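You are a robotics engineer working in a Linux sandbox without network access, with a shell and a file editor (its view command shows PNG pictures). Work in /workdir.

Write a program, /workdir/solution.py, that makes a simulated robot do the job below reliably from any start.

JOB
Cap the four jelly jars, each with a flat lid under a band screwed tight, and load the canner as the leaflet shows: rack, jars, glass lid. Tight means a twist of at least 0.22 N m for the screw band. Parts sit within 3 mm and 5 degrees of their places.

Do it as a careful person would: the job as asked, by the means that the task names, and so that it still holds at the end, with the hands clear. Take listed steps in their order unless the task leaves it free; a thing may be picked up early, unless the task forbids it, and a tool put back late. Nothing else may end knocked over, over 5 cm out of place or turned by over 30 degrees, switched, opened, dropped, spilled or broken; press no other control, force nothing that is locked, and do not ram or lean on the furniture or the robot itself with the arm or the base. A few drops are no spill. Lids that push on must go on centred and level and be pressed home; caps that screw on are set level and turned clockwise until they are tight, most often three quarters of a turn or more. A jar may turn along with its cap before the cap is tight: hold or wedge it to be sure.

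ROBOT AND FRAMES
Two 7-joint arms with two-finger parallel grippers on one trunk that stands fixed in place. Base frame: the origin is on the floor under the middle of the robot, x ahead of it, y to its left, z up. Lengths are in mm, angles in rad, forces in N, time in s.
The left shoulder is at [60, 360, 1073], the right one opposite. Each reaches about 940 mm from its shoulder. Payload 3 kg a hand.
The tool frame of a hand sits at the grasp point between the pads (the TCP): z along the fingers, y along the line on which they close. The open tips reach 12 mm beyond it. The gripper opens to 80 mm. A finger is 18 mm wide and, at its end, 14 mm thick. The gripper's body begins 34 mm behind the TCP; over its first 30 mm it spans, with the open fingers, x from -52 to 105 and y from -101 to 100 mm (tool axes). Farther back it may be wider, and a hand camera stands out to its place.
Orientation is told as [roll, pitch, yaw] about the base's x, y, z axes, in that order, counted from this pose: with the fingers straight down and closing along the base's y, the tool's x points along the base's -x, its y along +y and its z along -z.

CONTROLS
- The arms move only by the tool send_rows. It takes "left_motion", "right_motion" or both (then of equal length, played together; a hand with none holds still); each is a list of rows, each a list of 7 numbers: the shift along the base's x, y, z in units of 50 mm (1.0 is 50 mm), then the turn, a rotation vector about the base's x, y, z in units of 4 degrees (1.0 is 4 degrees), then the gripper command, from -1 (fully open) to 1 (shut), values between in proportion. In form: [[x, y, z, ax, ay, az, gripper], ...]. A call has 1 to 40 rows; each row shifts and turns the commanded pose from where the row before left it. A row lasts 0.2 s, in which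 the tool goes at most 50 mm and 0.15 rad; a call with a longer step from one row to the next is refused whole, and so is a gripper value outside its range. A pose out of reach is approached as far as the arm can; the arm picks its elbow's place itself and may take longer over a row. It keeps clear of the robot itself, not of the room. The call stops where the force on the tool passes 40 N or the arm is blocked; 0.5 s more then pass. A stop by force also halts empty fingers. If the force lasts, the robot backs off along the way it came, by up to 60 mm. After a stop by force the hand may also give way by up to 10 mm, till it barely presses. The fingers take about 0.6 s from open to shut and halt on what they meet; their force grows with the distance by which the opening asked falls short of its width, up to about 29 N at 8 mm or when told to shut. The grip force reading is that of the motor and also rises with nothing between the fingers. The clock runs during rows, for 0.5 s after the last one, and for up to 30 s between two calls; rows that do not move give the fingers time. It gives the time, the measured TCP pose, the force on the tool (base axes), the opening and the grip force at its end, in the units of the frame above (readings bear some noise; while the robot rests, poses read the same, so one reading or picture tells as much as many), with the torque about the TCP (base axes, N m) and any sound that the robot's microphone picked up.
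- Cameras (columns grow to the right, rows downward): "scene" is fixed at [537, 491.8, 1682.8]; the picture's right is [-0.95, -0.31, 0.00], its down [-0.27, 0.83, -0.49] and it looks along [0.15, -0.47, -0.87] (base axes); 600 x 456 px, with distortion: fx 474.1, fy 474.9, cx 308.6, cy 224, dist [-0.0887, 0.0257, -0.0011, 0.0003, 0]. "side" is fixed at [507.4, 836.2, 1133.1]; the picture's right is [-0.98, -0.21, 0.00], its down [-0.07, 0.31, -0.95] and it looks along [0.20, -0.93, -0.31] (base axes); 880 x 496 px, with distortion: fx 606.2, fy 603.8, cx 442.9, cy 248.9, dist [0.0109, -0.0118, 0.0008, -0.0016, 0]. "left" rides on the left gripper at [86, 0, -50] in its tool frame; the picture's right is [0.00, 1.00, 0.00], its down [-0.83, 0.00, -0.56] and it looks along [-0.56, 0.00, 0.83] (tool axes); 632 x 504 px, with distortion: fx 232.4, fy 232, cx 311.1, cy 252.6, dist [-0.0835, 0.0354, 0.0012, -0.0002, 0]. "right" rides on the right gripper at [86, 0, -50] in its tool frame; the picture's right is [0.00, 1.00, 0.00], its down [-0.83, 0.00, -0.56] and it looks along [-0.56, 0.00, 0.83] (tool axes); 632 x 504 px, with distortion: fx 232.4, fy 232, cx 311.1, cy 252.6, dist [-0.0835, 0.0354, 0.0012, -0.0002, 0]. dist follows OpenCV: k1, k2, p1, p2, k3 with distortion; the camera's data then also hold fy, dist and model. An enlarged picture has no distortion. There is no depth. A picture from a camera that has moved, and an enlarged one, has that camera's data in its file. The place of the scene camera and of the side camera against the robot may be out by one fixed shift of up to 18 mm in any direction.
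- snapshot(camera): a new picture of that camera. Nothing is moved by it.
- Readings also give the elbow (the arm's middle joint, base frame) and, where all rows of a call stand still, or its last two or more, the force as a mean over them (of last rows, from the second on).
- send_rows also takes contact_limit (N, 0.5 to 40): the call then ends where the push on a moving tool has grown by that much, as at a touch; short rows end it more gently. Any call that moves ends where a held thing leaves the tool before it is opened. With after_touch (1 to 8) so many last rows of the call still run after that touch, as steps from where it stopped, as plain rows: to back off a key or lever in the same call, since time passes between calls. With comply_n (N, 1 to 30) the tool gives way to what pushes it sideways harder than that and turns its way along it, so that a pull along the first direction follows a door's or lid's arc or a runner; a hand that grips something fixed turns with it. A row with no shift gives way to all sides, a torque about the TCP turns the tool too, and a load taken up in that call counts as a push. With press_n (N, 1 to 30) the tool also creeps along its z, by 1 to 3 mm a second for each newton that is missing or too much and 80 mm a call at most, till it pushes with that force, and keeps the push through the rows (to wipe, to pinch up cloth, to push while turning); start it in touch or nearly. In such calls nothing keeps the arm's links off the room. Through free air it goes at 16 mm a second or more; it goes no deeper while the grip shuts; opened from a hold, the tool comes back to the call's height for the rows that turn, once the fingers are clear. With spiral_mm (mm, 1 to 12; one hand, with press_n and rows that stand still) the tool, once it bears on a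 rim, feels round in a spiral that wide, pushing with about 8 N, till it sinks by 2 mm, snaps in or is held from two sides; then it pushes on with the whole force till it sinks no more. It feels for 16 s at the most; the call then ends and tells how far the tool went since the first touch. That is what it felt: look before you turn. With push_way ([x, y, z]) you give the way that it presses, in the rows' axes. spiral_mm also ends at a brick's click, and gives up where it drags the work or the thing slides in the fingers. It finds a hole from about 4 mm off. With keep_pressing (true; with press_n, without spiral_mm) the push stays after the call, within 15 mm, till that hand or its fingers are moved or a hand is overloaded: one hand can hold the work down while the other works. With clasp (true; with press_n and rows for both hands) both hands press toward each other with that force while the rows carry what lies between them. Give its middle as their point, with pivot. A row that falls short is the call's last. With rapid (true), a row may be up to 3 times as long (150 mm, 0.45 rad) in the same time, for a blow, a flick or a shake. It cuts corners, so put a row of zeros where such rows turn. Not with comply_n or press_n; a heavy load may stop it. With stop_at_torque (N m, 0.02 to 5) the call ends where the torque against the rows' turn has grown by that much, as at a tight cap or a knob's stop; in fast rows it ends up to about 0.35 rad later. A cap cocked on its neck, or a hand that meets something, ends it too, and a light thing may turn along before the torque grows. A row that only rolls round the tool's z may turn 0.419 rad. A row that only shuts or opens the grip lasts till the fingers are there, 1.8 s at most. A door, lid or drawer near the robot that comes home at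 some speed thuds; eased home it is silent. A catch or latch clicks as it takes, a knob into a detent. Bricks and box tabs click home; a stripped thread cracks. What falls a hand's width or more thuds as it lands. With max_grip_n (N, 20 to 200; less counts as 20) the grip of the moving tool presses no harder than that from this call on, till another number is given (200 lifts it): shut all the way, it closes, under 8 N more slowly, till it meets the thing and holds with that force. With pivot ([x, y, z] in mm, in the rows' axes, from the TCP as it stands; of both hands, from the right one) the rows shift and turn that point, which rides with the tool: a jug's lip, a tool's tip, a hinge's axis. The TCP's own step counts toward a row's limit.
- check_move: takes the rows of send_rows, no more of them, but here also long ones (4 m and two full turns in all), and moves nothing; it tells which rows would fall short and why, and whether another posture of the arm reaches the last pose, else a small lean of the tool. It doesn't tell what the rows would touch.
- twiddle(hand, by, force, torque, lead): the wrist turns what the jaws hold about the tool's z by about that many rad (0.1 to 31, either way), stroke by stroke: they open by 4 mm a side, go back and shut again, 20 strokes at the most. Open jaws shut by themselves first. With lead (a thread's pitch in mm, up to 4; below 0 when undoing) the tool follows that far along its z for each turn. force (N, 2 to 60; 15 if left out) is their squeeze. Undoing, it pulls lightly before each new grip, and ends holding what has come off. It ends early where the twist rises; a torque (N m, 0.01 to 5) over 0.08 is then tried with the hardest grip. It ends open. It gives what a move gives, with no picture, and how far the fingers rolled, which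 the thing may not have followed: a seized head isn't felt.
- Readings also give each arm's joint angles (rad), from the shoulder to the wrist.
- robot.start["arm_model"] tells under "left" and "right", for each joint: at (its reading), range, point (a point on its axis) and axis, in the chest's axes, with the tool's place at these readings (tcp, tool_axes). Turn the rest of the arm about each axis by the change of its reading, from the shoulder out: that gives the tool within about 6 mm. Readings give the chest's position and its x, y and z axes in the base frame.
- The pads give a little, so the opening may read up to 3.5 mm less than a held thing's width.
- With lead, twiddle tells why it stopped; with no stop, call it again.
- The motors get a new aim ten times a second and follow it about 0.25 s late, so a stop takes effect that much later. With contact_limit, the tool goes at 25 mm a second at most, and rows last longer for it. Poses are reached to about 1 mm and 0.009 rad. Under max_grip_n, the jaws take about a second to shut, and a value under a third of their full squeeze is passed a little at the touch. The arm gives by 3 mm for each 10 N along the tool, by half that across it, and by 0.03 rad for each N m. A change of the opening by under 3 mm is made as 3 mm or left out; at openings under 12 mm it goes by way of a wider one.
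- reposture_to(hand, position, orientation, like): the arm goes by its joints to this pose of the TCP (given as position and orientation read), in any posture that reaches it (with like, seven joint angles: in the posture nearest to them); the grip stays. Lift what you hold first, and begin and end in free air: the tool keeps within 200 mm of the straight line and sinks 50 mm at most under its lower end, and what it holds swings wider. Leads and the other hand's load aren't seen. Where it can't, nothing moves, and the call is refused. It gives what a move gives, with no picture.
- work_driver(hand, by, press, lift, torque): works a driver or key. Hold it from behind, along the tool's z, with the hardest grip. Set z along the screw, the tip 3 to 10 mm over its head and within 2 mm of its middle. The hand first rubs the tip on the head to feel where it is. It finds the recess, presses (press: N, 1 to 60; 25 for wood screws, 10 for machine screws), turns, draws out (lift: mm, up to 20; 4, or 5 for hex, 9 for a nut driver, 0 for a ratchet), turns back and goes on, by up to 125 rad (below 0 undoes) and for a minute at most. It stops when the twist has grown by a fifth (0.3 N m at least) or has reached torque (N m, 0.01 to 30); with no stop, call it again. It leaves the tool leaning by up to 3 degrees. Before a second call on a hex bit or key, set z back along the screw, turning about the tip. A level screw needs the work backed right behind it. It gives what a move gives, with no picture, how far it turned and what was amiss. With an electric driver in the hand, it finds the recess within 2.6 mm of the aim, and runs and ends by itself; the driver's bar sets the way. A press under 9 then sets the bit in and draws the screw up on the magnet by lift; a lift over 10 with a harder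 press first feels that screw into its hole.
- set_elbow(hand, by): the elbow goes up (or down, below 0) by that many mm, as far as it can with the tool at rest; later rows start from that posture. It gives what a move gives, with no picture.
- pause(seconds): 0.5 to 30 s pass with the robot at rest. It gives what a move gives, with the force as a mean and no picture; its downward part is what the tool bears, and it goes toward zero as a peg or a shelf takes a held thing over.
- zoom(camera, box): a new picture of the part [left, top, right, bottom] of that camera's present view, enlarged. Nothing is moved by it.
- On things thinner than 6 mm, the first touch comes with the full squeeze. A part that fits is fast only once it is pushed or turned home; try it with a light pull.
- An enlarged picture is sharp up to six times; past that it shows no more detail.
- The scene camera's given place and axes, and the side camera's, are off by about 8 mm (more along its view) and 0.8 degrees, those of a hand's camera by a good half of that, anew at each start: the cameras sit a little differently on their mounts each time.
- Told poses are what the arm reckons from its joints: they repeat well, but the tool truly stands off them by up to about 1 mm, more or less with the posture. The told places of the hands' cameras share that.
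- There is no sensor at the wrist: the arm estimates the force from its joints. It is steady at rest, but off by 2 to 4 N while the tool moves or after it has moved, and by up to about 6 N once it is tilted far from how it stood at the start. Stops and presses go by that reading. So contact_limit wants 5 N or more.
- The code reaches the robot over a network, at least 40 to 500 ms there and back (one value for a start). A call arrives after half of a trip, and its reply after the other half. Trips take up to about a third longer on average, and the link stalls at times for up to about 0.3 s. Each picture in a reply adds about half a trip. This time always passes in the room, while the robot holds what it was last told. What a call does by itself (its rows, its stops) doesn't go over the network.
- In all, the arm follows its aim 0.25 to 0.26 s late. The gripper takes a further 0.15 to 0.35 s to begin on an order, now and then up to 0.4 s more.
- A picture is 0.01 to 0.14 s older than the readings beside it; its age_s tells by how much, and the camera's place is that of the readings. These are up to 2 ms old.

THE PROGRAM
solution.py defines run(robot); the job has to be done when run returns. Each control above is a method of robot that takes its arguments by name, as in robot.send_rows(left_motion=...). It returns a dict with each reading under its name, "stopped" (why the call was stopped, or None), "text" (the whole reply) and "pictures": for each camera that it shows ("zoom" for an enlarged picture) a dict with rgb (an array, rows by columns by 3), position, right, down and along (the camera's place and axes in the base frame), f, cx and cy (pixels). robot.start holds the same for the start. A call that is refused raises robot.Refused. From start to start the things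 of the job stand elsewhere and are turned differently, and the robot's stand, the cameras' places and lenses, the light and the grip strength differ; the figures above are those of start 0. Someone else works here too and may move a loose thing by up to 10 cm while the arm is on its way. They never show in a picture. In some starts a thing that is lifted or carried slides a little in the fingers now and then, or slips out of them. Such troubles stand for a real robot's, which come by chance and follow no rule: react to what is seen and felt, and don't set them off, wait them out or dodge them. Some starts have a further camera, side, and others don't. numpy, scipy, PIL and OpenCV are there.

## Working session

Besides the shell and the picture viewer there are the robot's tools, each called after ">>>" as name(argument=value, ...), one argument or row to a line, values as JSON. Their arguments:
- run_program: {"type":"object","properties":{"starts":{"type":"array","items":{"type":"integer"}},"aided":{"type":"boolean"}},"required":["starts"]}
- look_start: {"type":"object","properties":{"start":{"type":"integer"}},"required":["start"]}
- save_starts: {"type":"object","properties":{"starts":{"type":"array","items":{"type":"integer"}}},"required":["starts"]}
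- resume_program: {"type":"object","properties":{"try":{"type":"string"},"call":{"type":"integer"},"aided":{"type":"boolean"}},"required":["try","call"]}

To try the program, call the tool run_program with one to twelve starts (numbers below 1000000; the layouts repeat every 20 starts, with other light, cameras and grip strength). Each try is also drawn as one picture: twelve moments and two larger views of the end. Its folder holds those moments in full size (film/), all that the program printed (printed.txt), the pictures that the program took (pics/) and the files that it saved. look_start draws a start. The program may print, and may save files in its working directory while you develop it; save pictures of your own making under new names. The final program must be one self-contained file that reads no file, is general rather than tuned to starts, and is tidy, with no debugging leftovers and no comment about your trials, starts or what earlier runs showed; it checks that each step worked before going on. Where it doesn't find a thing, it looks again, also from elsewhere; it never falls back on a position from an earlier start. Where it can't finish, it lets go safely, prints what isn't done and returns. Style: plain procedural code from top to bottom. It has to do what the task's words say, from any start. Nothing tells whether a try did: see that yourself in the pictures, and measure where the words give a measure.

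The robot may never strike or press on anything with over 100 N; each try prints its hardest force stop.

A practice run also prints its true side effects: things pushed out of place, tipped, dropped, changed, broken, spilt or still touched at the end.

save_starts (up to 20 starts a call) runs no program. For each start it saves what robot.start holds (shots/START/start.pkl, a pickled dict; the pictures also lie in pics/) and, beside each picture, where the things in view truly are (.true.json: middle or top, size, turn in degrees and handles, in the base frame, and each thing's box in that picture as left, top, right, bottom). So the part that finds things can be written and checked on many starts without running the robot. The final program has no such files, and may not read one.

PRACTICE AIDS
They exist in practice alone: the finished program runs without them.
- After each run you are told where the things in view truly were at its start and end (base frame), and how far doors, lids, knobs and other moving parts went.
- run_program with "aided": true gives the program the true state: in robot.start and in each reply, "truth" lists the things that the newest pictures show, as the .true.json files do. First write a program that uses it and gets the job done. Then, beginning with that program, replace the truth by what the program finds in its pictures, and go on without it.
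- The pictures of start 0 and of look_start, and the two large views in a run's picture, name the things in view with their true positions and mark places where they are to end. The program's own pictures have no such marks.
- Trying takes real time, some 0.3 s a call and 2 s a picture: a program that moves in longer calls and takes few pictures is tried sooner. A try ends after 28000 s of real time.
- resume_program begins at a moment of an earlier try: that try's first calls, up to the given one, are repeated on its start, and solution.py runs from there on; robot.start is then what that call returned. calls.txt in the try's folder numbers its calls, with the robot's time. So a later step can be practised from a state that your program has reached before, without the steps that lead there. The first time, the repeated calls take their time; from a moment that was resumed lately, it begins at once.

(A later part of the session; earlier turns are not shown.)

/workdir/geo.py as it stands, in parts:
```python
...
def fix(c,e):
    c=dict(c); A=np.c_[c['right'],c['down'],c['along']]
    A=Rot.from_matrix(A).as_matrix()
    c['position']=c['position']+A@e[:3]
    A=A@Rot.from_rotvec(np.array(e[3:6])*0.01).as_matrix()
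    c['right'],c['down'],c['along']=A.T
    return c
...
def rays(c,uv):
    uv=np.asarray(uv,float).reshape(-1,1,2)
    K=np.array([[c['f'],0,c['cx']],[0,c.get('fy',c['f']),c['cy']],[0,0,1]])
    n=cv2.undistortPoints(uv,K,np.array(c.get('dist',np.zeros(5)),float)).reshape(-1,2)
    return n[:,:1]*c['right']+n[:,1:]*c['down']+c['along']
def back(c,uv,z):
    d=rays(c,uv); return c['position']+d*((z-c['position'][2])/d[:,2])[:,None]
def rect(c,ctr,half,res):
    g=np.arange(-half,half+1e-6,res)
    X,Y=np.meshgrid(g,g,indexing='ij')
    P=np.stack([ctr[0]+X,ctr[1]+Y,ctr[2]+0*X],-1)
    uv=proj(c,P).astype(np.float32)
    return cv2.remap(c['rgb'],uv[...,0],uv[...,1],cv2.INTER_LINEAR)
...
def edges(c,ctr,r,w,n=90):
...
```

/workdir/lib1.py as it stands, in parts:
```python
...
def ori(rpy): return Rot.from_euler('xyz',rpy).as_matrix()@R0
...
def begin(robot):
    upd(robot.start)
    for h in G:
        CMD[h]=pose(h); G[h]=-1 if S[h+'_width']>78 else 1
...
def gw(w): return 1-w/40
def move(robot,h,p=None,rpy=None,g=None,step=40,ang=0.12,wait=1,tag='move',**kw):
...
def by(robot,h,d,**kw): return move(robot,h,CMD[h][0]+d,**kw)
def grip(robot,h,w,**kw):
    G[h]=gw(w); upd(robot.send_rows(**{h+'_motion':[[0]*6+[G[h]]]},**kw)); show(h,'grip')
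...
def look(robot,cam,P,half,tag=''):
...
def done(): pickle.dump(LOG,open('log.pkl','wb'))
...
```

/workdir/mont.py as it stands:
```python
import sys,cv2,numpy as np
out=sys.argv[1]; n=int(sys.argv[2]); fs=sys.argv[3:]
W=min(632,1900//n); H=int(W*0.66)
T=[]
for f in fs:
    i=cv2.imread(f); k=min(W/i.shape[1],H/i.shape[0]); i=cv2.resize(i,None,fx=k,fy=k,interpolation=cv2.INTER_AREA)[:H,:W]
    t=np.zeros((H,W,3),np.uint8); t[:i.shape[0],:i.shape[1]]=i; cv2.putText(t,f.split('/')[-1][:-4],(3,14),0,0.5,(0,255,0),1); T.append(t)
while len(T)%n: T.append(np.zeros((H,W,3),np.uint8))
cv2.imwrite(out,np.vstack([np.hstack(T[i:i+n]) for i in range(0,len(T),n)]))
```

View /workdir/v/a.png

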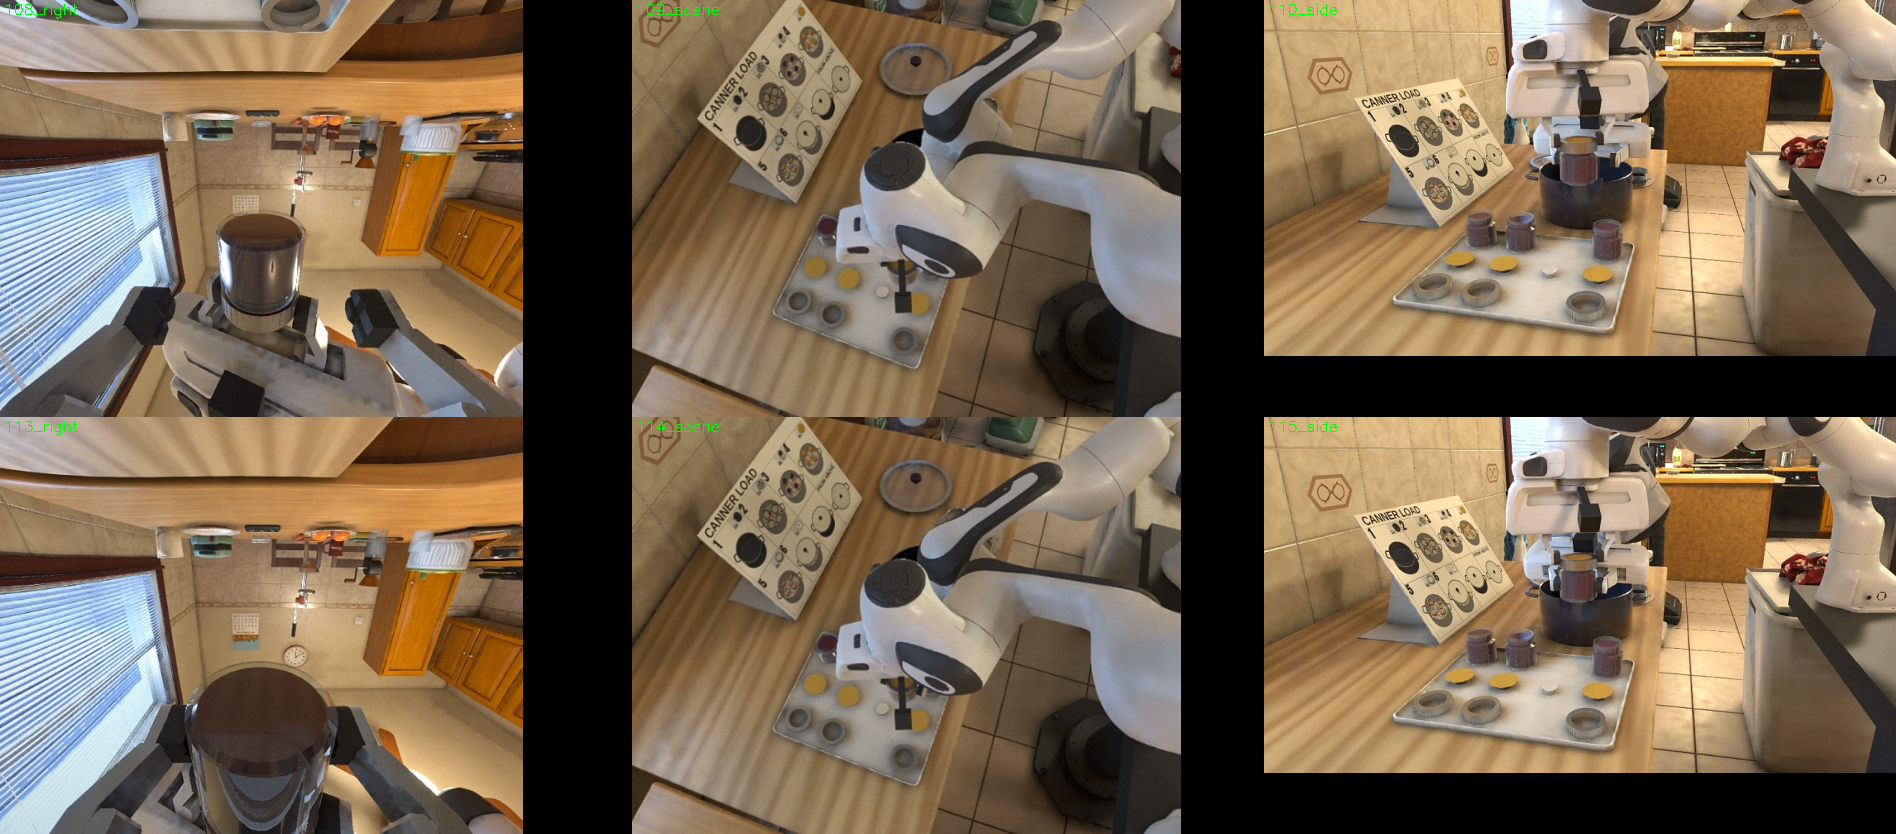

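```bash
cd /workdir; cat lib1.py > solution.py; cat >> solution.py <<'E'
def run(robot):
    begin(robot); L='left'; R='right'
    rack=np.array([650,-278.]); can=np.array([697,-32.]); gl=np.array([840,-400.])
    for c,z,h,half,tag in ((rack,760,930,125,'rack'),(gl,760,930,130,'glass'),(can,850,1020,130,'can')):
        for yaw,pit in ((0,0.3),(1.3,0.2),(-1.2,0.3)):
            Rr=Rot.from_euler('z',yaw).as_matrix()@ori((0,pit,0))
            move(robot,R,[*(c+np.array([np.cos(yaw),np.sin(yaw)])*25),h],Rr)
            look(robot,R,[*c,z],half*1.2,tag)
        by(robot,R,[0,0,70])
    move(robot,R,[*rack,1000],(0,0,0))
    move(robot,R,[*rack,860],g=gw(40))
    move(robot,R,[*rack,828],step=5,contact_limit=8)
    grip(robot,R,0)
    move(robot,R,[*rack,960],step=20)
    look(robot,R,[*rack,890],200,'heldrack')
    move(robot,R,[*can,960],(0,0,np.radians(2)),step=20)
    look(robot,R,[*can,850],200,'heldrack')
    move(robot,R,[*can,842],step=10,contact_limit=8)
    move(robot,R,[*can,820],step=2,contact_limit=6)
    grip(robot,R,40)
    move(robot,R,[*can,960],step=20)
    look(robot,R,[*can,800],150,'rackin')
    move(robot,R,[*(can+[30,0]),1000],(0,0.3,0))
    look(robot,R,[*can,800],130,'rackin')
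    move(robot,R,[*gl,960],(0,0,0),g=gw(60))
    move(robot,R,[*gl,820])
    move(robot,R,[*gl,789],step=5,contact_limit=8)
    grip(robot,R,0)
    move(robot,R,[*gl,920],step=20)
    look(robot,R,[*gl,890],260,'heldglass')
    move(robot,R,[*can,920],step=20)
    look(robot,'side',[*can,860],100)
    move(robot,R,[*can,870],step=2,contact_limit=6)
    grip(robot,R,60)
    move(robot,R,[*(can+[30,0]),1020],(0,0.3,0))
    look(robot,R,[*can,850],150,'glasson')
    look(robot,'side',[*can,860],100)
    done()
E
```

```text
(no output)
```

>>> run_program(
  starts=[0],
  aided=true,
)

```text
start 0: the program ran to its end; ended at 90 s after 49 calls; force stops 0; side effects: none; picture: runs/011_start0/film.png
truly, at the start (base frame, mm): enamel canner middle [697.0, -32.0, 800.0], turned 3.0 degrees; jar rack middle [650.0, -278.0, 792.0], turned -89.0 degrees; glass canner lid middle [840.0, -400.0, 771.0], turned -90.0 degrees; grape jelly jar middle [619.0, 172.0, 784.0], turned -92.0 degrees; flat jar lid middle [621.0, 255.0, 765.0], turned -92.0 degrees; grape jelly jar middle [699.0, 170.0, 784.0], turned -92.0 degrees; flat jar lid middle [701.0, 253.0, 765.0], turned -92.0 degrees; grape jelly jar middle [779.0, 167.0, 784.0], turned -92.0 degrees; flat jar lid middle [781.0, 250.0, 765.0], turned -92.0 degrees; grape jelly jar middle [859.0, 165.0, 784.0], turned -92.0 degrees; flat jar lid middle [861.0, 248.0, 765.0], turned -92.0 degrees; screw band middle [624.0, 338.0, 761.0], turned -92.0 degrees; screw band middle [704.0, 336.0, 761.0], turned -92.0 degrees; screw band middle [784.0, 333.0, 761.0], turned -92.0 degrees; screw band middle [864.0, 331.0, 761.0], turned -92.0 degrees; canning tray middle [741.0, 251.0, 756.0], turned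 -92.0 degrees
truly, at the end (base frame, mm): enamel canner middle [697.0, -32.0, 800.0], turned 3.0 degrees; jar rack middle [697.0, -34.0, 796.0], turned -87.0 degrees; glass canner lid middle [697.0, -33.0, 864.0], turned -90.0 degrees; grape jelly jar middle [619.0, 172.0, 784.0], turned -92.0 degrees; flat jar lid middle [621.0, 255.0, 765.0], turned -92.0 degrees; grape jelly jar middle [699.0, 170.0, 784.0], turned -92.0 degrees; flat jar lid middle [701.0, 253.0, 765.0], turned -92.0 degrees; grape jelly jar middle [779.0, 167.0, 784.0], turned -92.0 degrees; flat jar lid middle [781.0, 250.0, 765.0], turned -92.0 degrees; grape jelly jar middle [859.0, 165.0, 784.0], turned -92.0 degrees; flat jar lid middle [861.0, 248.0, 765.0], turned -92.0 degrees; screw band middle [624.0, 338.0, 761.0], turned -92.0 degrees; screw band middle [704.0, 336.0, 761.0], turned -92.0 degrees; screw band middle [784.0, 333.0, 761.0], turned -92.0 degrees; screw band middle [864.0, 331.0, 761.0], turned -92.0 degrees; canning tray middle [741.0, 251.0, 756.0], turned -92.0 degrees
 -34.0, 796.0], -87.0, 0, [754.0, 838.0])]
  RESYNC
move       r [723.5, -32.0, 995.7] [0.004, 0.271, 0.009] F [0.8, -0.9, 0.9] M [0.36, 0.14, -0.04] w 39.5 0.0 t 63.1 right hand out of reach, approached as far as the arm can: row 3 (row 3: the arm is stretched; short by 5.0 mm and 0.035 rad)
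   truth [('enamel canner', [697.0, -32.0, 800.0], 3.0, 0, [750.0, 850.0]), ('jar rack', [697.0, -34.0, 796.0], -87.0, 0, [754.0, 838.0])]
move       r [840.3, -400.2, 959.5] [0.0, 0.004, 0.0] F [0.0, -2.0, 1.6] M [0.33, -0.04, 0.2] w 59.7 0.0 t 66.8
move       r [839.8, -400.0, 819.1] [0.0, 0.004, 0.002] F [-1.9, -0.2, 0.3] M [0.1, -0.17, 0.03] w 59.7 0.0 t 68.6
move       r [840.0, -399.4, 788.5] [0.0, 0.004, 0.002] F [-1.8, -0.2, 0.6] M [0.16, -0.08, -0.12] w 59.7 0.1 t 70.9
grip       r [840.0, -399.5, 788.6] [0.0, 0.003, -0.005] F [-1.2, -0.4, 2.5] M [0.19, -0.06, -0.1] w 31.7 28.7 t 72.5
move       r [840.4, -399.7, 919.3] [0.0, 0.003, -0.005] F [-2.8, -1.9, -3.1] M [0.26, -0.27, 0.08] w 31.7 29.0 t 74.9
   truth [('glass canner lid', [840.0, -401.0, 902.0], -90.0, 0, [881.0, 924.0])]
move       r [696.2, -31.7, 919.6] [0.002, 0.003, -0.005] F [-0.8, -0.1, -3.6] M [0.23, 0.09, 0.14] w 31.7 29.1 t 80.2
   truth [('enamel canner', [697.0, -32.0, 800.0], 3.0, 0, [750.0, 850.0]), ('jar rack', [697.0, -34.0, 796.0], -87.0, 0, [754.0, 838.0]), ('glass canner lid', [696.0, -33.0, 902.0], -90.0, 0, [881.0, 924.0])]
move       r [696.5, -31.6, 881.7] [0.0, 0.003, -0.005] F [-2.0, -1.1, -0.6] M [0.35, -0.25, -0.03] w 31.7 29.1 t 85.6 stopped in row 21 (right hand): the force on the tool changed by as much as was asked; the commanded pose now lies on the row's line, as far along as the tool got
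grip       r [696.5, -31.5, 881.9] [0.0, 0.003, -0.005] F [-2.4, -0.7, 1.5] M [0.32, -0.27, -0.01] w 59.7 0.1 t 86.9
  RESYNC
move       r [722.0, -32.4, 1005.1] [-0.003, 0.265, 0.003] F [-1.1, -1.8, 0.8] M [0.22, -0.06, -0.03] w 59.7 0.0 t 88.7 right hand out of reach, approached as far as the arm can: row 4 (row 4: the arm is stretched; short by 15.0 mm and 0.035 rad)
   truth [('enamel canner', [697.0, -32.0, 800.0], 3.0, 0, [750.0, 850.0]), ('jar rack', [697.0, -34.0, 796.0], -87.0, 0, [754.0, 838.0]), ('glass canner lid', [697.0, -33.0, 864.0], -90.0, 0, [843.0, 886.0])]
   truth [('enamel canner', [697.0, -32.0, 800.0], 3.0, 0, [750.0, 850.0]), ('jar rack', [697.0, -34.0, 796.0], -87.0, 0, [754.0, 838.0]), ('glass canner lid', [697.0, -33.0, 864.0], -90.0, 0, [843.0, 886.0])]
```

```bash
cd /workdir; R=$(ls -d runs/* | tail -1); sed -n 23,42p $R/printed.txt | cut -c1-260; python3 mont.py v/a.png 4 $(ls $R/pics/*zoom.png | tail -16)
```

```text
   truth [('enamel canner', [697.0, -32.0, 800.0], 3.0, 0, [750.0, 850.0])]
move       r [705.9, -55.9, 1019.1] [0.0, 0.305, -1.203] F [-1.9, -0.5, -0.3] M [0.24, -0.39, -0.09] w 80.0 0.1 t 32.0
   truth [('enamel canner', [697.0, -32.0, 800.0], 3.0, 0, [750.0, 850.0])]
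move       r [705.7, -56.4, 1089.8] [0.0, 0.304, -1.201] F [-2.6, -0.9, 1.1] M [0.13, -0.29, -0.13] w 80.0 0.0 t 33.7
move       r [649.5, -278.4, 999.5] [0.0, 0.007, 0.0] F [-2.2, -2.3, 0.5] M [0.3, -0.11, 0.17] w 80.0 0.0 t 36.9
move       r [649.6, -278.2, 859.2] [0.0, 0.006, -0.002] F [-0.3, -0.4, 0.8] M [0.22, -0.04, 0.06] w 40.1 0.1 t 38.6
move       r [649.8, -278.3, 826.8] [0.0, 0.004, -0.002] F [-0.7, -2.7, 0.3] M [0.5, 0.02, 0.14] w 40.1 0.1 t 41.1
grip       r [649.7, -278.4, 826.8] [0.0, 0.004, -0.002] F [-1.5, -2.5, -0.2] M [0.57, -0.07, 0.14] w 17.7 28.8 t 42.5
move       r [649.5, -278.4, 959.8] [0.0, 0.006, -0.002] F [-0.4, -0.5, -1.6] M [0.26, 0.07, 0.09] w 17.7 29.0 t 44.8
   truth [('jar rack', [649.0, -279.0, 925.0], -89.0, 0, [882.0, 967.0])]
move       r [696.3, -32.1, 959.2] [-0.003, 0.0, 0.029] F [-1.5, -0.8, 1.8] M [0.2, -0.1, 0.02] w 17.7 29.0 t 48.8
   truth [('enamel canner', [697.0, -32.0, 800.0], 3.0, 0, [750.0, 850.0]), ('jar rack', [697.0, -33.0, 924.0], -87.0, 0, [882.0, 967.0])]
move       r [697.0, -32.6, 841.9] [-0.003, 0.0, 0.029] F [-0.7, -0.9, -0.2] M [0.09, -0.19, 0.18] w 17.7 28.9 t 54.8
move       r [697.3, -32.5, 830.9] [-0.002, -0.002, 0.029] F [-1.0, -2.1, -0.2] M [0.29, -0.21, 0.2] w 17.7 29.2 t 57.4 stopped in row 9 (right hand): the force on the tool changed by as much as was asked; the commanded pose now lies on the row's line, as far 
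grip       r [696.2, -32.7, 831.1] [-0.002, -0.002, 0.029] F [0.5, -2.3, 0.8] M [0.25, -0.03, 0.17] w 39.5 0.2 t 58.7
move       r [696.4, -32.0, 959.5] [-0.002, -0.002, 0.029] F [-0.4, -0.3, -0.5] M [0.16, 0.09, 0.2] w 39.5 0.1 t 61.0
   truth [('enamel canner', [697.0, -32.0, 800.0], 3.0, 0, [750.0, 850.0]), ('jar rack', [697.0, -34.0, 796.0], -87.0, 0, [754.0, 838.0])]
  RESYNC
move       r [723.5, -32.0, 995.7] [0.004, 0.271, 0.009] F [0.8, -0.9, 0.9] M [0.36, 0.14, -0.04] w 39.5 0.0 t 63.1 right hand out of reach, approached as far as the arm can: row 3 (row 3: the arm is stretched; short by 5.0 mm and 0.035 rad)
   truth [('enamel canner', [697.0, -32.0, 800.0], 3.0, 0, [750.0, 850.0]), ('jar rack', [697.0, -34.0, 796.0], -87.0, 0, [754.0, 838.0])]
```

View /workdir/v/a.png

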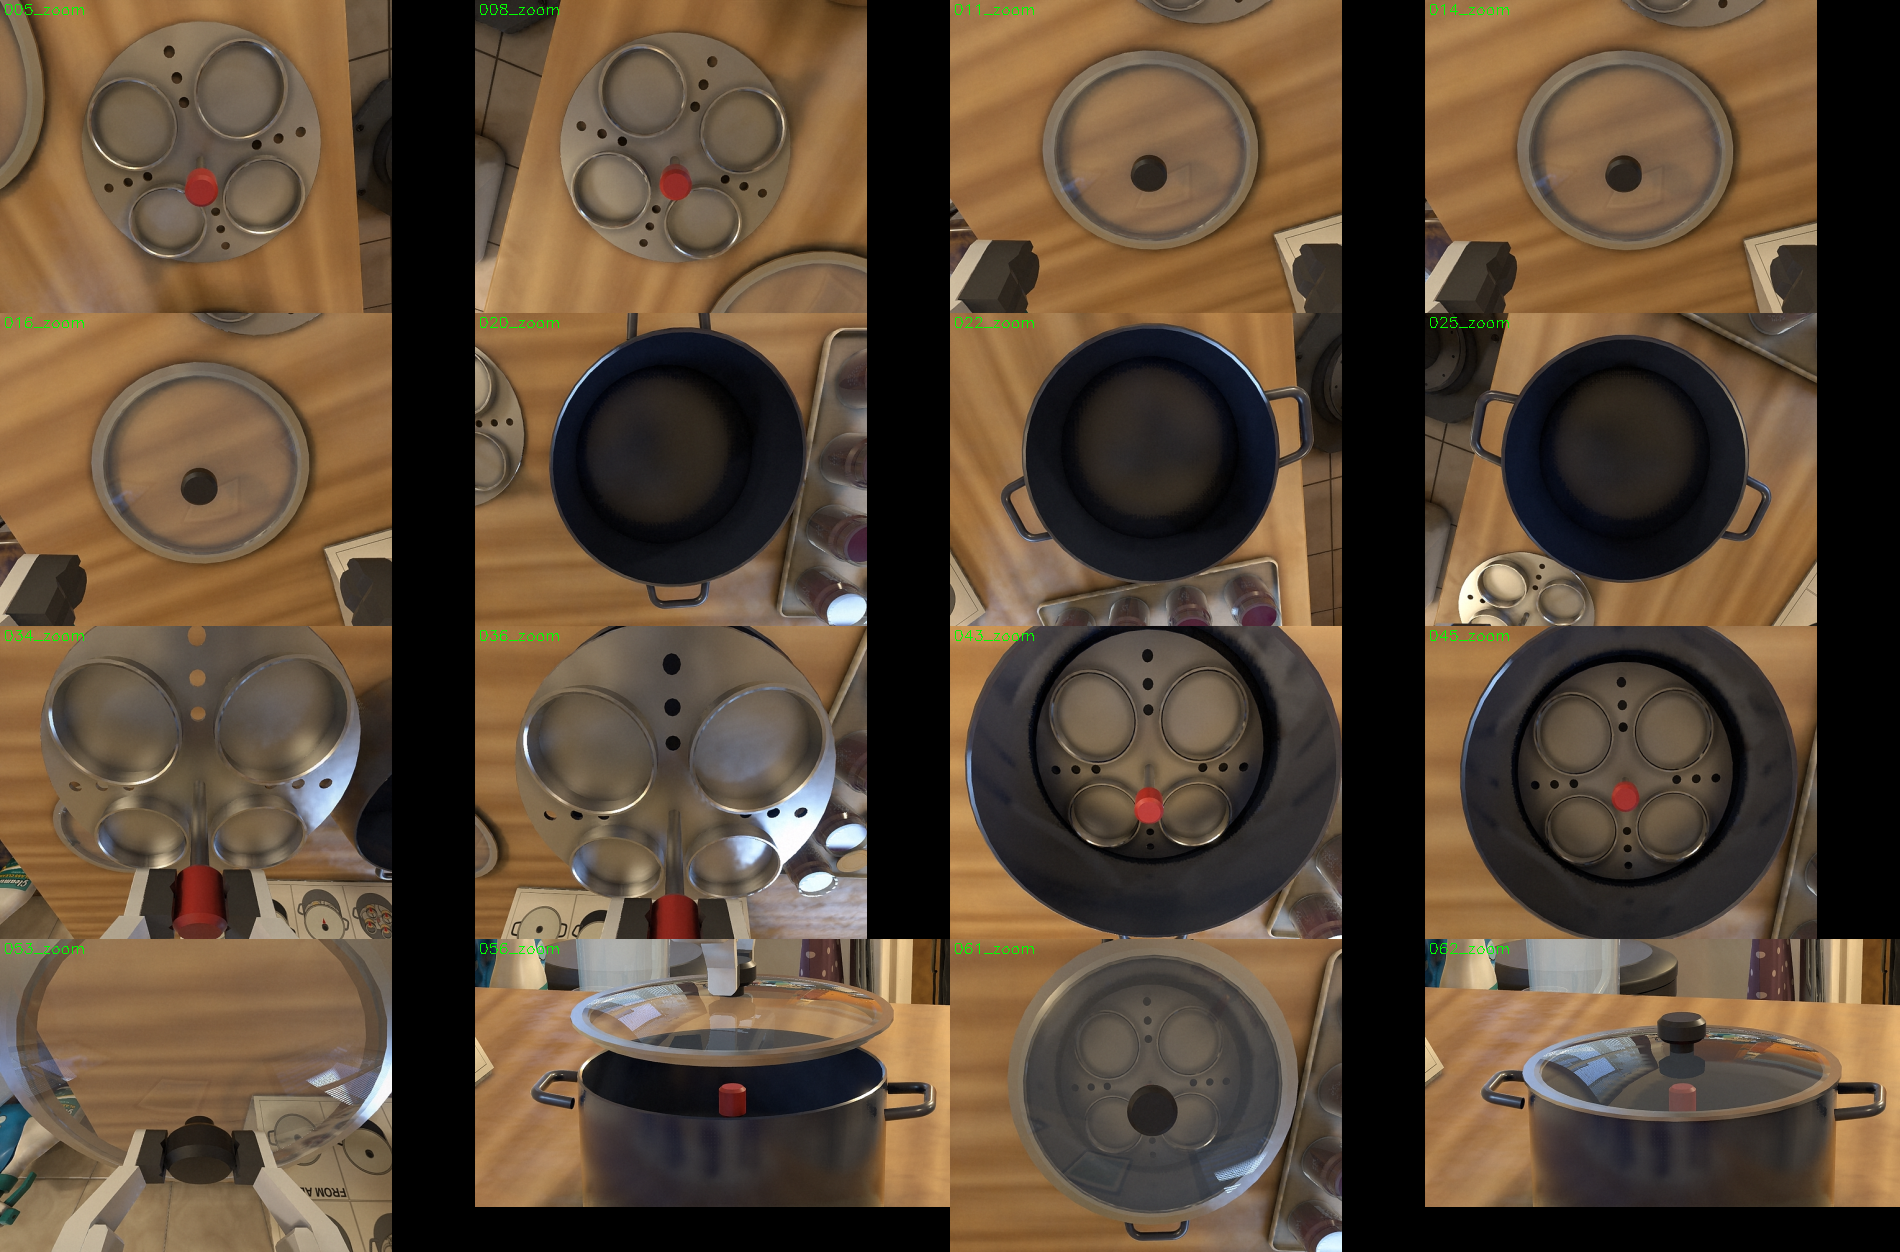

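```bash
cd /workdir; cat > t3.py <<'E'
from geo import *
np.set_printoptions(suppress=True,linewidth=150)
L=pickle.load(open('runs/011_start0/log.pkl','rb'))
V={k:[c for t,h,p,c in L if t==k] for k in('rack','glass','can','rackin','glasson')}
C=[('rack',[650,-278,752,94]),('can',[697,-32,850,102]),('glass',[840,-400,759,105])]
x=np.r_[np.zeros(6),np.ravel([c[1] for c in C])]
for w in (7,5,3,2,1.5,1.5):
    E=[[edges(fix(c,x[:6]),x[6+4*j:9+4*j],x[9+4*j],w,180) for c in V[k]] for j,(k,_) in enumerate(C)]
    def res(x):
        o=[np.array([x[9]-94,x[13]-102,x[17]-105,x[12]-850])*3]
        for j,(k,_) in enumerate(C):
            for c,e in zip(V[k],E[j]):
                P=back(fix(c,x[:6]),e,x[8+4*j]); o.append(np.linalg.norm(P[:,:2]-x[6+4*j:8+4*j],axis=1)-x[9+4*j])
        return np.concatenate(o)
    x=least_squares(res,x,loss='cauchy',f_scale=w/5).x
print(x.round(2),np.median(abs(res(x))))
np.save('cal0r.npy',x)
V={k:[fix(c,x[:6]) for c in v] for k,v in V.items()}
def multi(p0,V,ws=(2,1.2,.8,.8),minn=30):
    y=np.array(p0,float)
    for w in ws:
        E=[edges(c,y[:3],y[3],w) for c in V]
        def res(y): return np.concatenate([np.linalg.norm(back(c,e,y[2])[:,:2]-y[:2],axis=1)-y[3] for c,e in zip(V,E) if len(e)>minn])
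        y=least_squares(res,y,loss='cauchy',f_scale=w/5).x
    return y.round(2),np.median(abs(res(y))).round(2),sum(len(e)>minn for e in E)
rc=x[6:8]
for r in (44,62,80):
    for a in (0,1,2,3): 
        an=np.radians(1+90*a); print('hole',r,multi([*(rc+r*np.array([np.cos(an),np.sin(an)])),752,4],V['rack'],(2.5,1.5,1)))
print('knob',multi([*rc,834,7],V['rack']))
ims=[rect(V['rack'][1],[*rc,762],100,1/3),rect(V['can'][1],[*x[10:12],838],150,.5),rect(V['glass'][0],[*x[14:16],x[16]],120,.4),
 rect(V['rackin'][1],[*x[10:12],766],100,1/3),rect(V['can'][2],[*x[10:12],838],150,.5),rect(V['glass'][0],[*x[14:16],791],30,.1)]
ims=[i[:600,:600,::-1] for i in ims]
cv2.imwrite('v/a.png',np.vstack([np.hstack(ims[:3]),np.hstack(ims[3:])]))
E
python3 t3.py
```

```text
Traceback (most recent call last):
  File "/workdir/t3.py", line 15, in <module>
    x=least_squares(res,x,loss='cauchy',f_scale=w/5).x
      ~~~~~~~~~~~~~^^^^^^^^^^^^^^^^^^^^^^^^^^^^^^^^^
  File "/workdir/t3.py", line 13, in res
    P=back(fix(c,x[:6]),e,x[8+4*j]); o.append(np.linalg.norm(P[:,:2]-x[6+4*j:8+4*j],axis=1)-x[9+4*j])
  File "/workdir/geo.py", line 26, in back
    d=rays(c,uv); return c['position']+d*((z-c['position'][2])/d[:,2])[:,None]
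  File "/workdir/geo.py", line 23, in rays
    n=cv2.undistortPoints(uv,K,np.array(c.get('dist',np.zeros(5)),float)).reshape(-1,2)
      ~~~~~~~~~~~~~~~~~~~^^^^^^^^^^^^^^^^^^^^^^^^^^^^^^^^^^^^^^^^^^^^^^^^
cv2.error: OpenCV(4.12.0) /io/opencv/modules/calib3d/src/undistort.dispatch.cpp:347: error: (-215:Assertion failed) CV_IS_MAT(_src) && CV_IS_MAT(_dst) && (_src->rows == 1 || _src->cols == 1) && (_dst->rows == 1 || _dst->cols == 1) && _src->cols + _src->rows - 1 == _dst->rows + _dst->cols - 1 && (CV_MAT_TYPE(_src->type) == CV_32FC2 || CV_MAT_TYPE(_src->type) == CV_64FC2) && (CV_MAT_TYPE(_dst->type) == CV_32FC2 || CV_MAT_TYPE(_dst->type) == CV_64FC2) in function 'cvUndistortPointsInternal'
```

View /workdir/v/a.png

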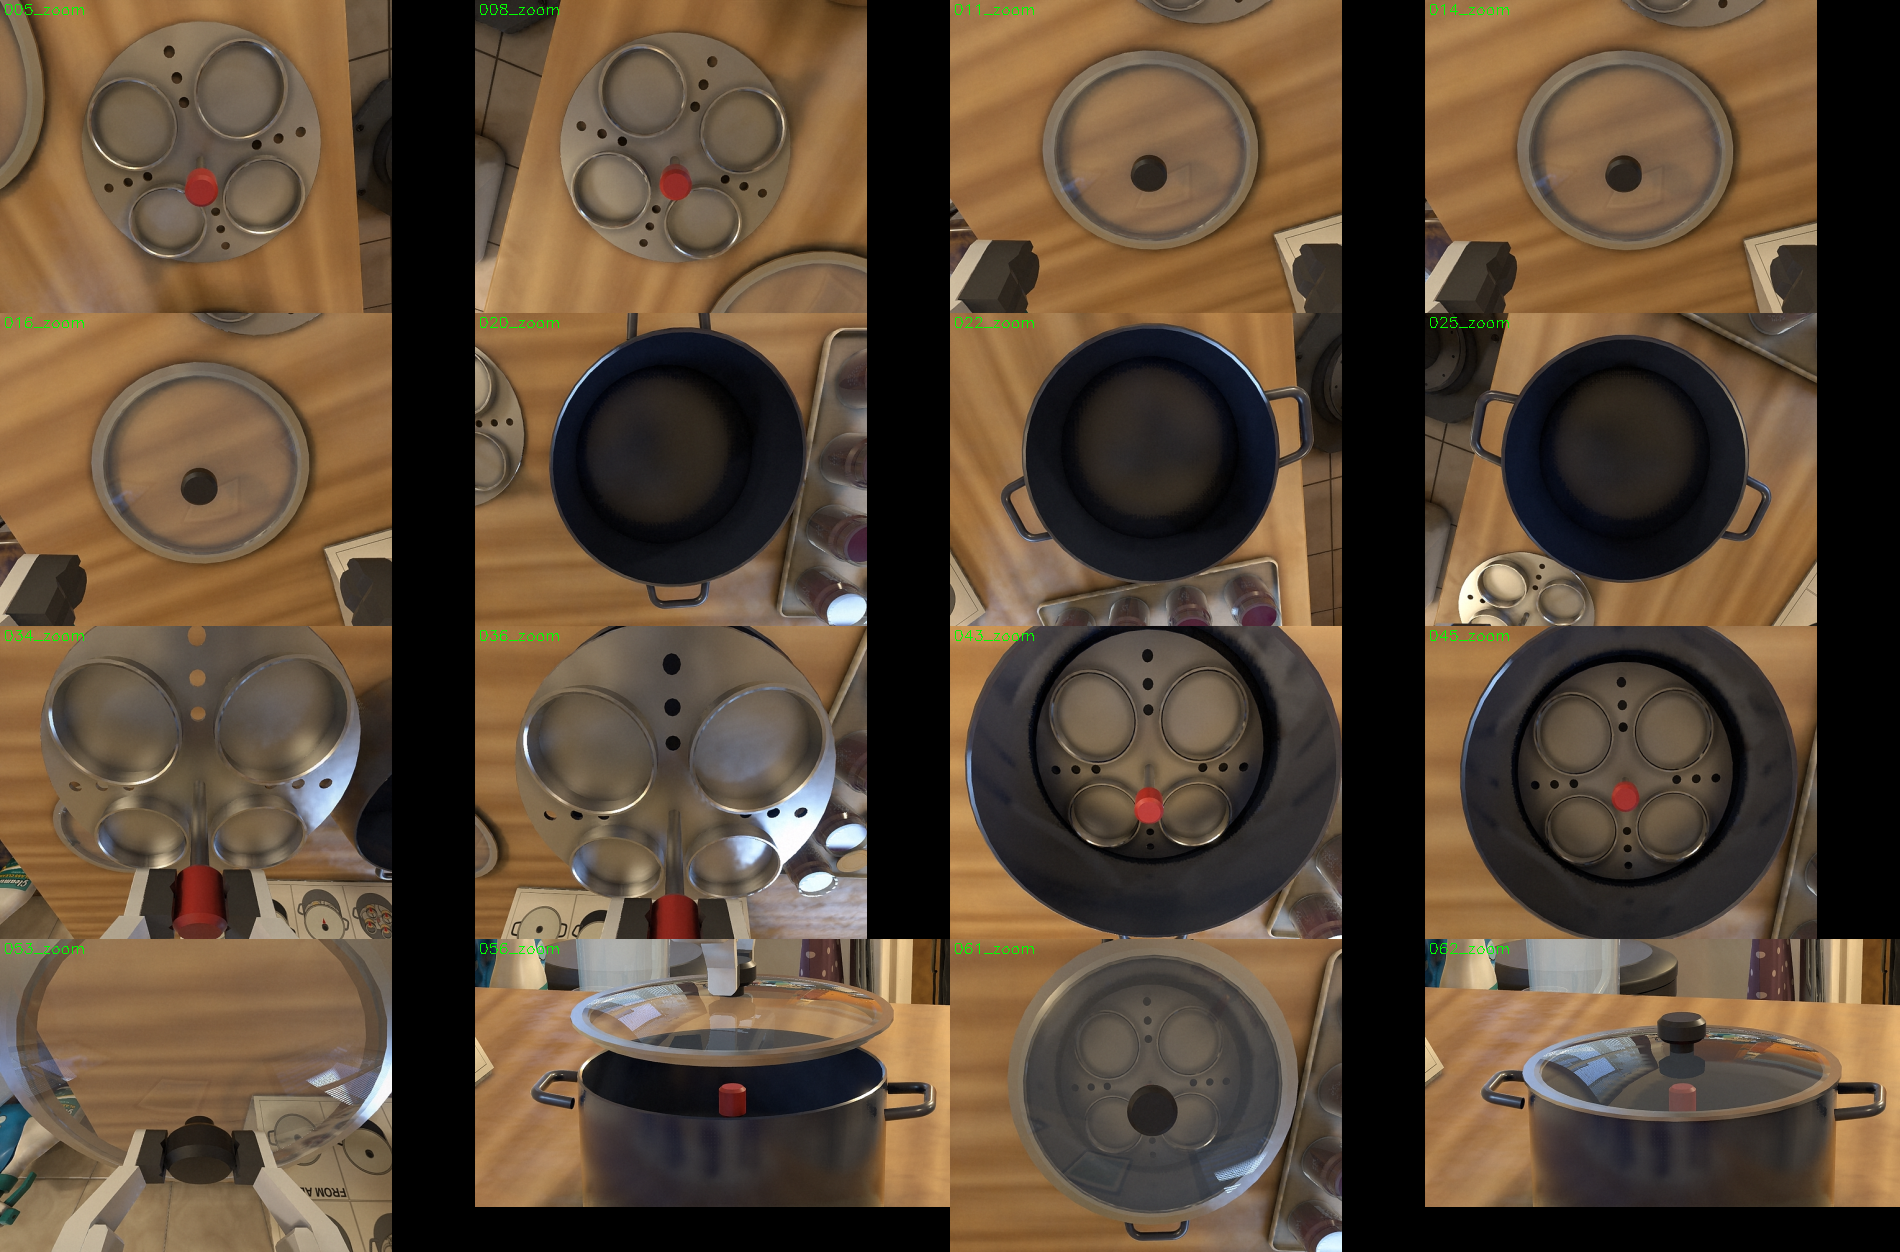

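```bash
cd /workdir; sed -i 's/^    uv=np.asarray(uv,float).reshape(-1,1,2)/    uv=np.asarray(uv,float).reshape(-1,1,2)\n    if not len(uv): return np.zeros((0,3))/' geo.py; sed -i 's/^    def res(x):$/    print([[len(e) for e in k] for k in E],x.round(1))\n    def res(x):/' t3.py; python3 t3.py; head -22 runs/011_start0/printed.txt | grep -v truth | cut -c1-250
```

```text
[[159, 152, 161], [157, 180, 140], [175, 174, 174]] [   0.    0.    0.    0.    0.    0.  650. -278.  752.   94.  697.  -32.  850.  102.  840. -400.  759.  105.]
[[157, 176, 150], [179, 179, 166], [160, 180, 177]] [ -14.3   20.9   -3.     4.8    6.6   -5.3  651.5 -278.5  794.2   83.3  698.1  -32.5  891.3   91.3  769.1 -373.1  978.    20.7]
[[177, 174, 172], [170, 171, 165], [0, 0, 0]] [  -5.8    5.9   19.3    2.4    2.5   -5.2  651.4 -277.6  771.7   84.   697.2  -31.9  865.4   92.1  745.5 -356.6 1006.2    1.8]
[[176, 173, 172], [179, 178, 171], [0, 0, 0]] [  -2.8   -0.4   22.8    0.9    1.    -4.3  651.5 -277.3  761.    86.8  696.8  -31.4  856.1   94.1  743.6 -356.6 1006.2  105. ]
[[173, 175, 177], [171, 172, 164], [0, 0, 0]] [  -2.6   -0.8   22.5    0.7    0.9   -4.3  651.5 -277.3  761.2   86.8  696.8  -31.4  856.3   94.1  744.5 -356.6 1006.2  105. ]
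[[173, 175, 178], [171, 171, 167], [0, 0, 0]] [  -1.7   -1.8   20.9    0.6    0.3   -3.3  651.4 -277.4  757.4   88.9  696.5  -31.1  855.4   95.   744.5 -356.6 1006.2  105. ]
[  -1.44   -2.55   19.92    0.41    0.03   -2.28  651.34 -277.37  754.61   90.27  696.35  -30.8   854.     95.93  744.52 -356.56 1006.24  105.  ] 0.21005214636186054
hole 44 (array([ 694.7 , -275.57,  754.87,    3.62]), np.float64(0.1), 3)
hole 44 (array([ 649.54, -233.9 ,  754.91,    3.67]), np.float64(0.1), 3)
hole 44 (array([ 607.81, -279.03,  755.05,    3.67]), np.float64(0.1), 3)
hole 44 (array([ 652.94, -320.7 ,  755.12,    3.65]), np.float64(0.09), 3)
hole 62 (array([ 711.2 , -274.94,  754.89,    3.65]), np.float64(0.12), 3)
hole 62 (array([ 648.88, -217.49,  754.92,    3.67]), np.float64(0.11), 3)
hole 62 (array([ 591.44, -279.67,  755.16,    3.7 ]), np.float64(0.08), 3)
hole 62 (array([ 653.62, -337.08,  755.27,    3.65]), np.float64(0.09), 3)
hole 80 (array([ 727.56, -274.32,  755.1 ,    3.67]), np.float64(0.11), 3)
hole 80 (array([ 648.27, -201.02,  754.71,    3.71]), np.float64(0.12), 3)
hole 80 (array([ 575.02, -280.33,  755.23,    3.67]), np.float64(0.08), 3)
hole 80 (array([ 655.28, -359.22,  743.81,    3.87]), np.float64(0.27), 3)
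knob (array([ 650.92, -277.39,  837.25,    7.22]), np.float64(0.21), 3)
move       r [674.6, -278.0, 930.0] [0.0, 0.3, 0.0] F [-2.0, 0.1, 0.0] M [0.0, 0.08, 0.04] w 80.0 0.1 t 2.6
move       r [656.5, -253.9, 930.0] [0.0, 0.197, 1.304] F [-1.1, -1.1, 0.3] M [0.26, 0.07, 0.11] w 80.0 0.0 t 6.2
move       r [658.3, -301.8, 929.4] [-0.002, 0.297, -1.199] F [0.1, 0.3, 0.5] M [0.14, 0.02, 0.08] w 80.0 0.1 t 11.7
move       r [658.0, -301.9, 1000.4] [-0.001, 0.295, -1.199] F [-1.2, -1.9, 3.5] M [0.21, -0.24, -0.08] w 80.0 0.1 t 13.4
  RESYNC
move       r [799.5, -370.0, 950.6] [0.002, 0.299, -0.368] F [-1.1, -1.5, -0.4] M [0.22, 0.06, -0.15] w 80.0 0.0 t 15.8 right hand out of reach, approached as far as the arm can: row 7 (row 7: the arm is stretched; short by 3.0 mm and 0.017 rad)
  RESYNC
move       r [799.3, -370.1, 950.5] [0.002, 0.295, -0.314] F [0.0, -1.4, 1.2] M [0.23, 0.12, -0.19] w 80.0 0.0 t 17.1 right hand out of reach, approached as far as the arm can: row 1 (row 1: the arm is stretched; short by 4.0 mm and 0.052 rad)
  RESYNC
move       r [800.0, -373.0, 949.0] [0.002, 0.297, -0.363] F [-0.4, -1.4, 2.3] M [0.15, 0.07, -0.06] w 80.0 0.0 t 18.5 right hand out of reach, approached as far as the arm can: row 1 (row 1: the arm is stretched; short by 6.0 mm and 0.052 rad)
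  RESYNC
move       r [798.6, -374.0, 960.3] [0.002, 0.295, -0.365] F [-2.0, -1.8, 2.5] M [0.33, -0.08, -0.08] w 80.0 0.1 t 19.8 right hand out of reach, approached as far as the arm can: row 1 (row 1: the arm is stretched; short by 24.0 mm and 0.0 rad)
  RESYNC
move       r [729.3, -67.6, 1013.6] [0.0, 0.295, -0.038] F [-0.4, 1.9, 0.5] M [-0.28, 0.15, 0.01] w 80.0 0.0 t 22.7 right hand out of reach, approached as far as the arm can: row 9 (row 9: the arm is stretched; short by 37.0 mm and 0.035 rad)
move       r [704.2, -7.8, 1019.7] [0.0, 0.202, 1.297] F [-2.0, -1.7, 0.7] M [0.22, -0.09, 0.22] w 80.0 0.0 t 26.5
```

```bash
cd /workdir; python3 - <<'E'
s=open('t3.py').read()
s=s.replace("    print([[len(e) for e in k] for k in E],x.round(1))\n","")
s=s.replace("o=[np.array([x[9]-94,x[13]-102,x[17]-105,x[12]-850])*3]","x=x.copy(); x[9],x[13],x[17],x[12]=93.8,101.8,104.8,850; o=[]")
s=s.replace("loss='cauchy',f_scale=w/5).x\nprint","loss='cauchy',f_scale=w/5).x; x[9],x[13],x[17],x[12]=93.8,101.8,104.8,850\nprint")
open('t3.py','w').write(s)
E
python3 t3.py
```

```text
[ -12.41   -4.75   11.7    -0.73    3.5     0.73  651.26 -277.62  753.97   93.8   696.85  -29.85  850.    101.8   840.24 -403.05  747.33  104.8 ] 0.32511328520776317
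hole 44 (array([ 697.28, -277.69,  751.08,    3.79]), np.float64(0.31), 3)
hole 44 (array([ 650.67, -232.65,  751.19,    3.87]), np.float64(0.28), 3)
hole 44 (array([ 605.72, -279.69,  750.91,    3.84]), np.float64(0.21), 3)
hole 44 (array([ 652.05, -324.27,  750.55,    3.76]), np.float64(0.29), 3)
hole 62 (array([ 714.35, -277.26,  751.92,    3.79]), np.float64(0.24), 3)
hole 62 (array([ 650.28, -215.37,  752.51,    3.88]), np.float64(0.32), 3)
hole 62 (array([ 588.6 , -280.  ,  751.65,    3.82]), np.float64(0.28), 3)
hole 62 (array([ 652.09, -341.01,  751.74,    3.74]), np.float64(0.27), 3)
hole 80 (array([ 731.34, -276.95,  752.54,    3.87]), np.float64(0.13), 3)
hole 80 (array([ 650.36, -197.33,  751.67,    3.95]), np.float64(0.21), 3)
hole 80 (array([ 571.19, -279.4 ,  751.  ,    3.93]), np.float64(0.32), 3)
hole 80 (array([ 652.03, -357.57,  753.03,    3.76]), np.float64(0.23), 3)
knob (array([ 650.14, -278.5 ,  838.39,    7.03]), np.float64(0.34), 3)
```

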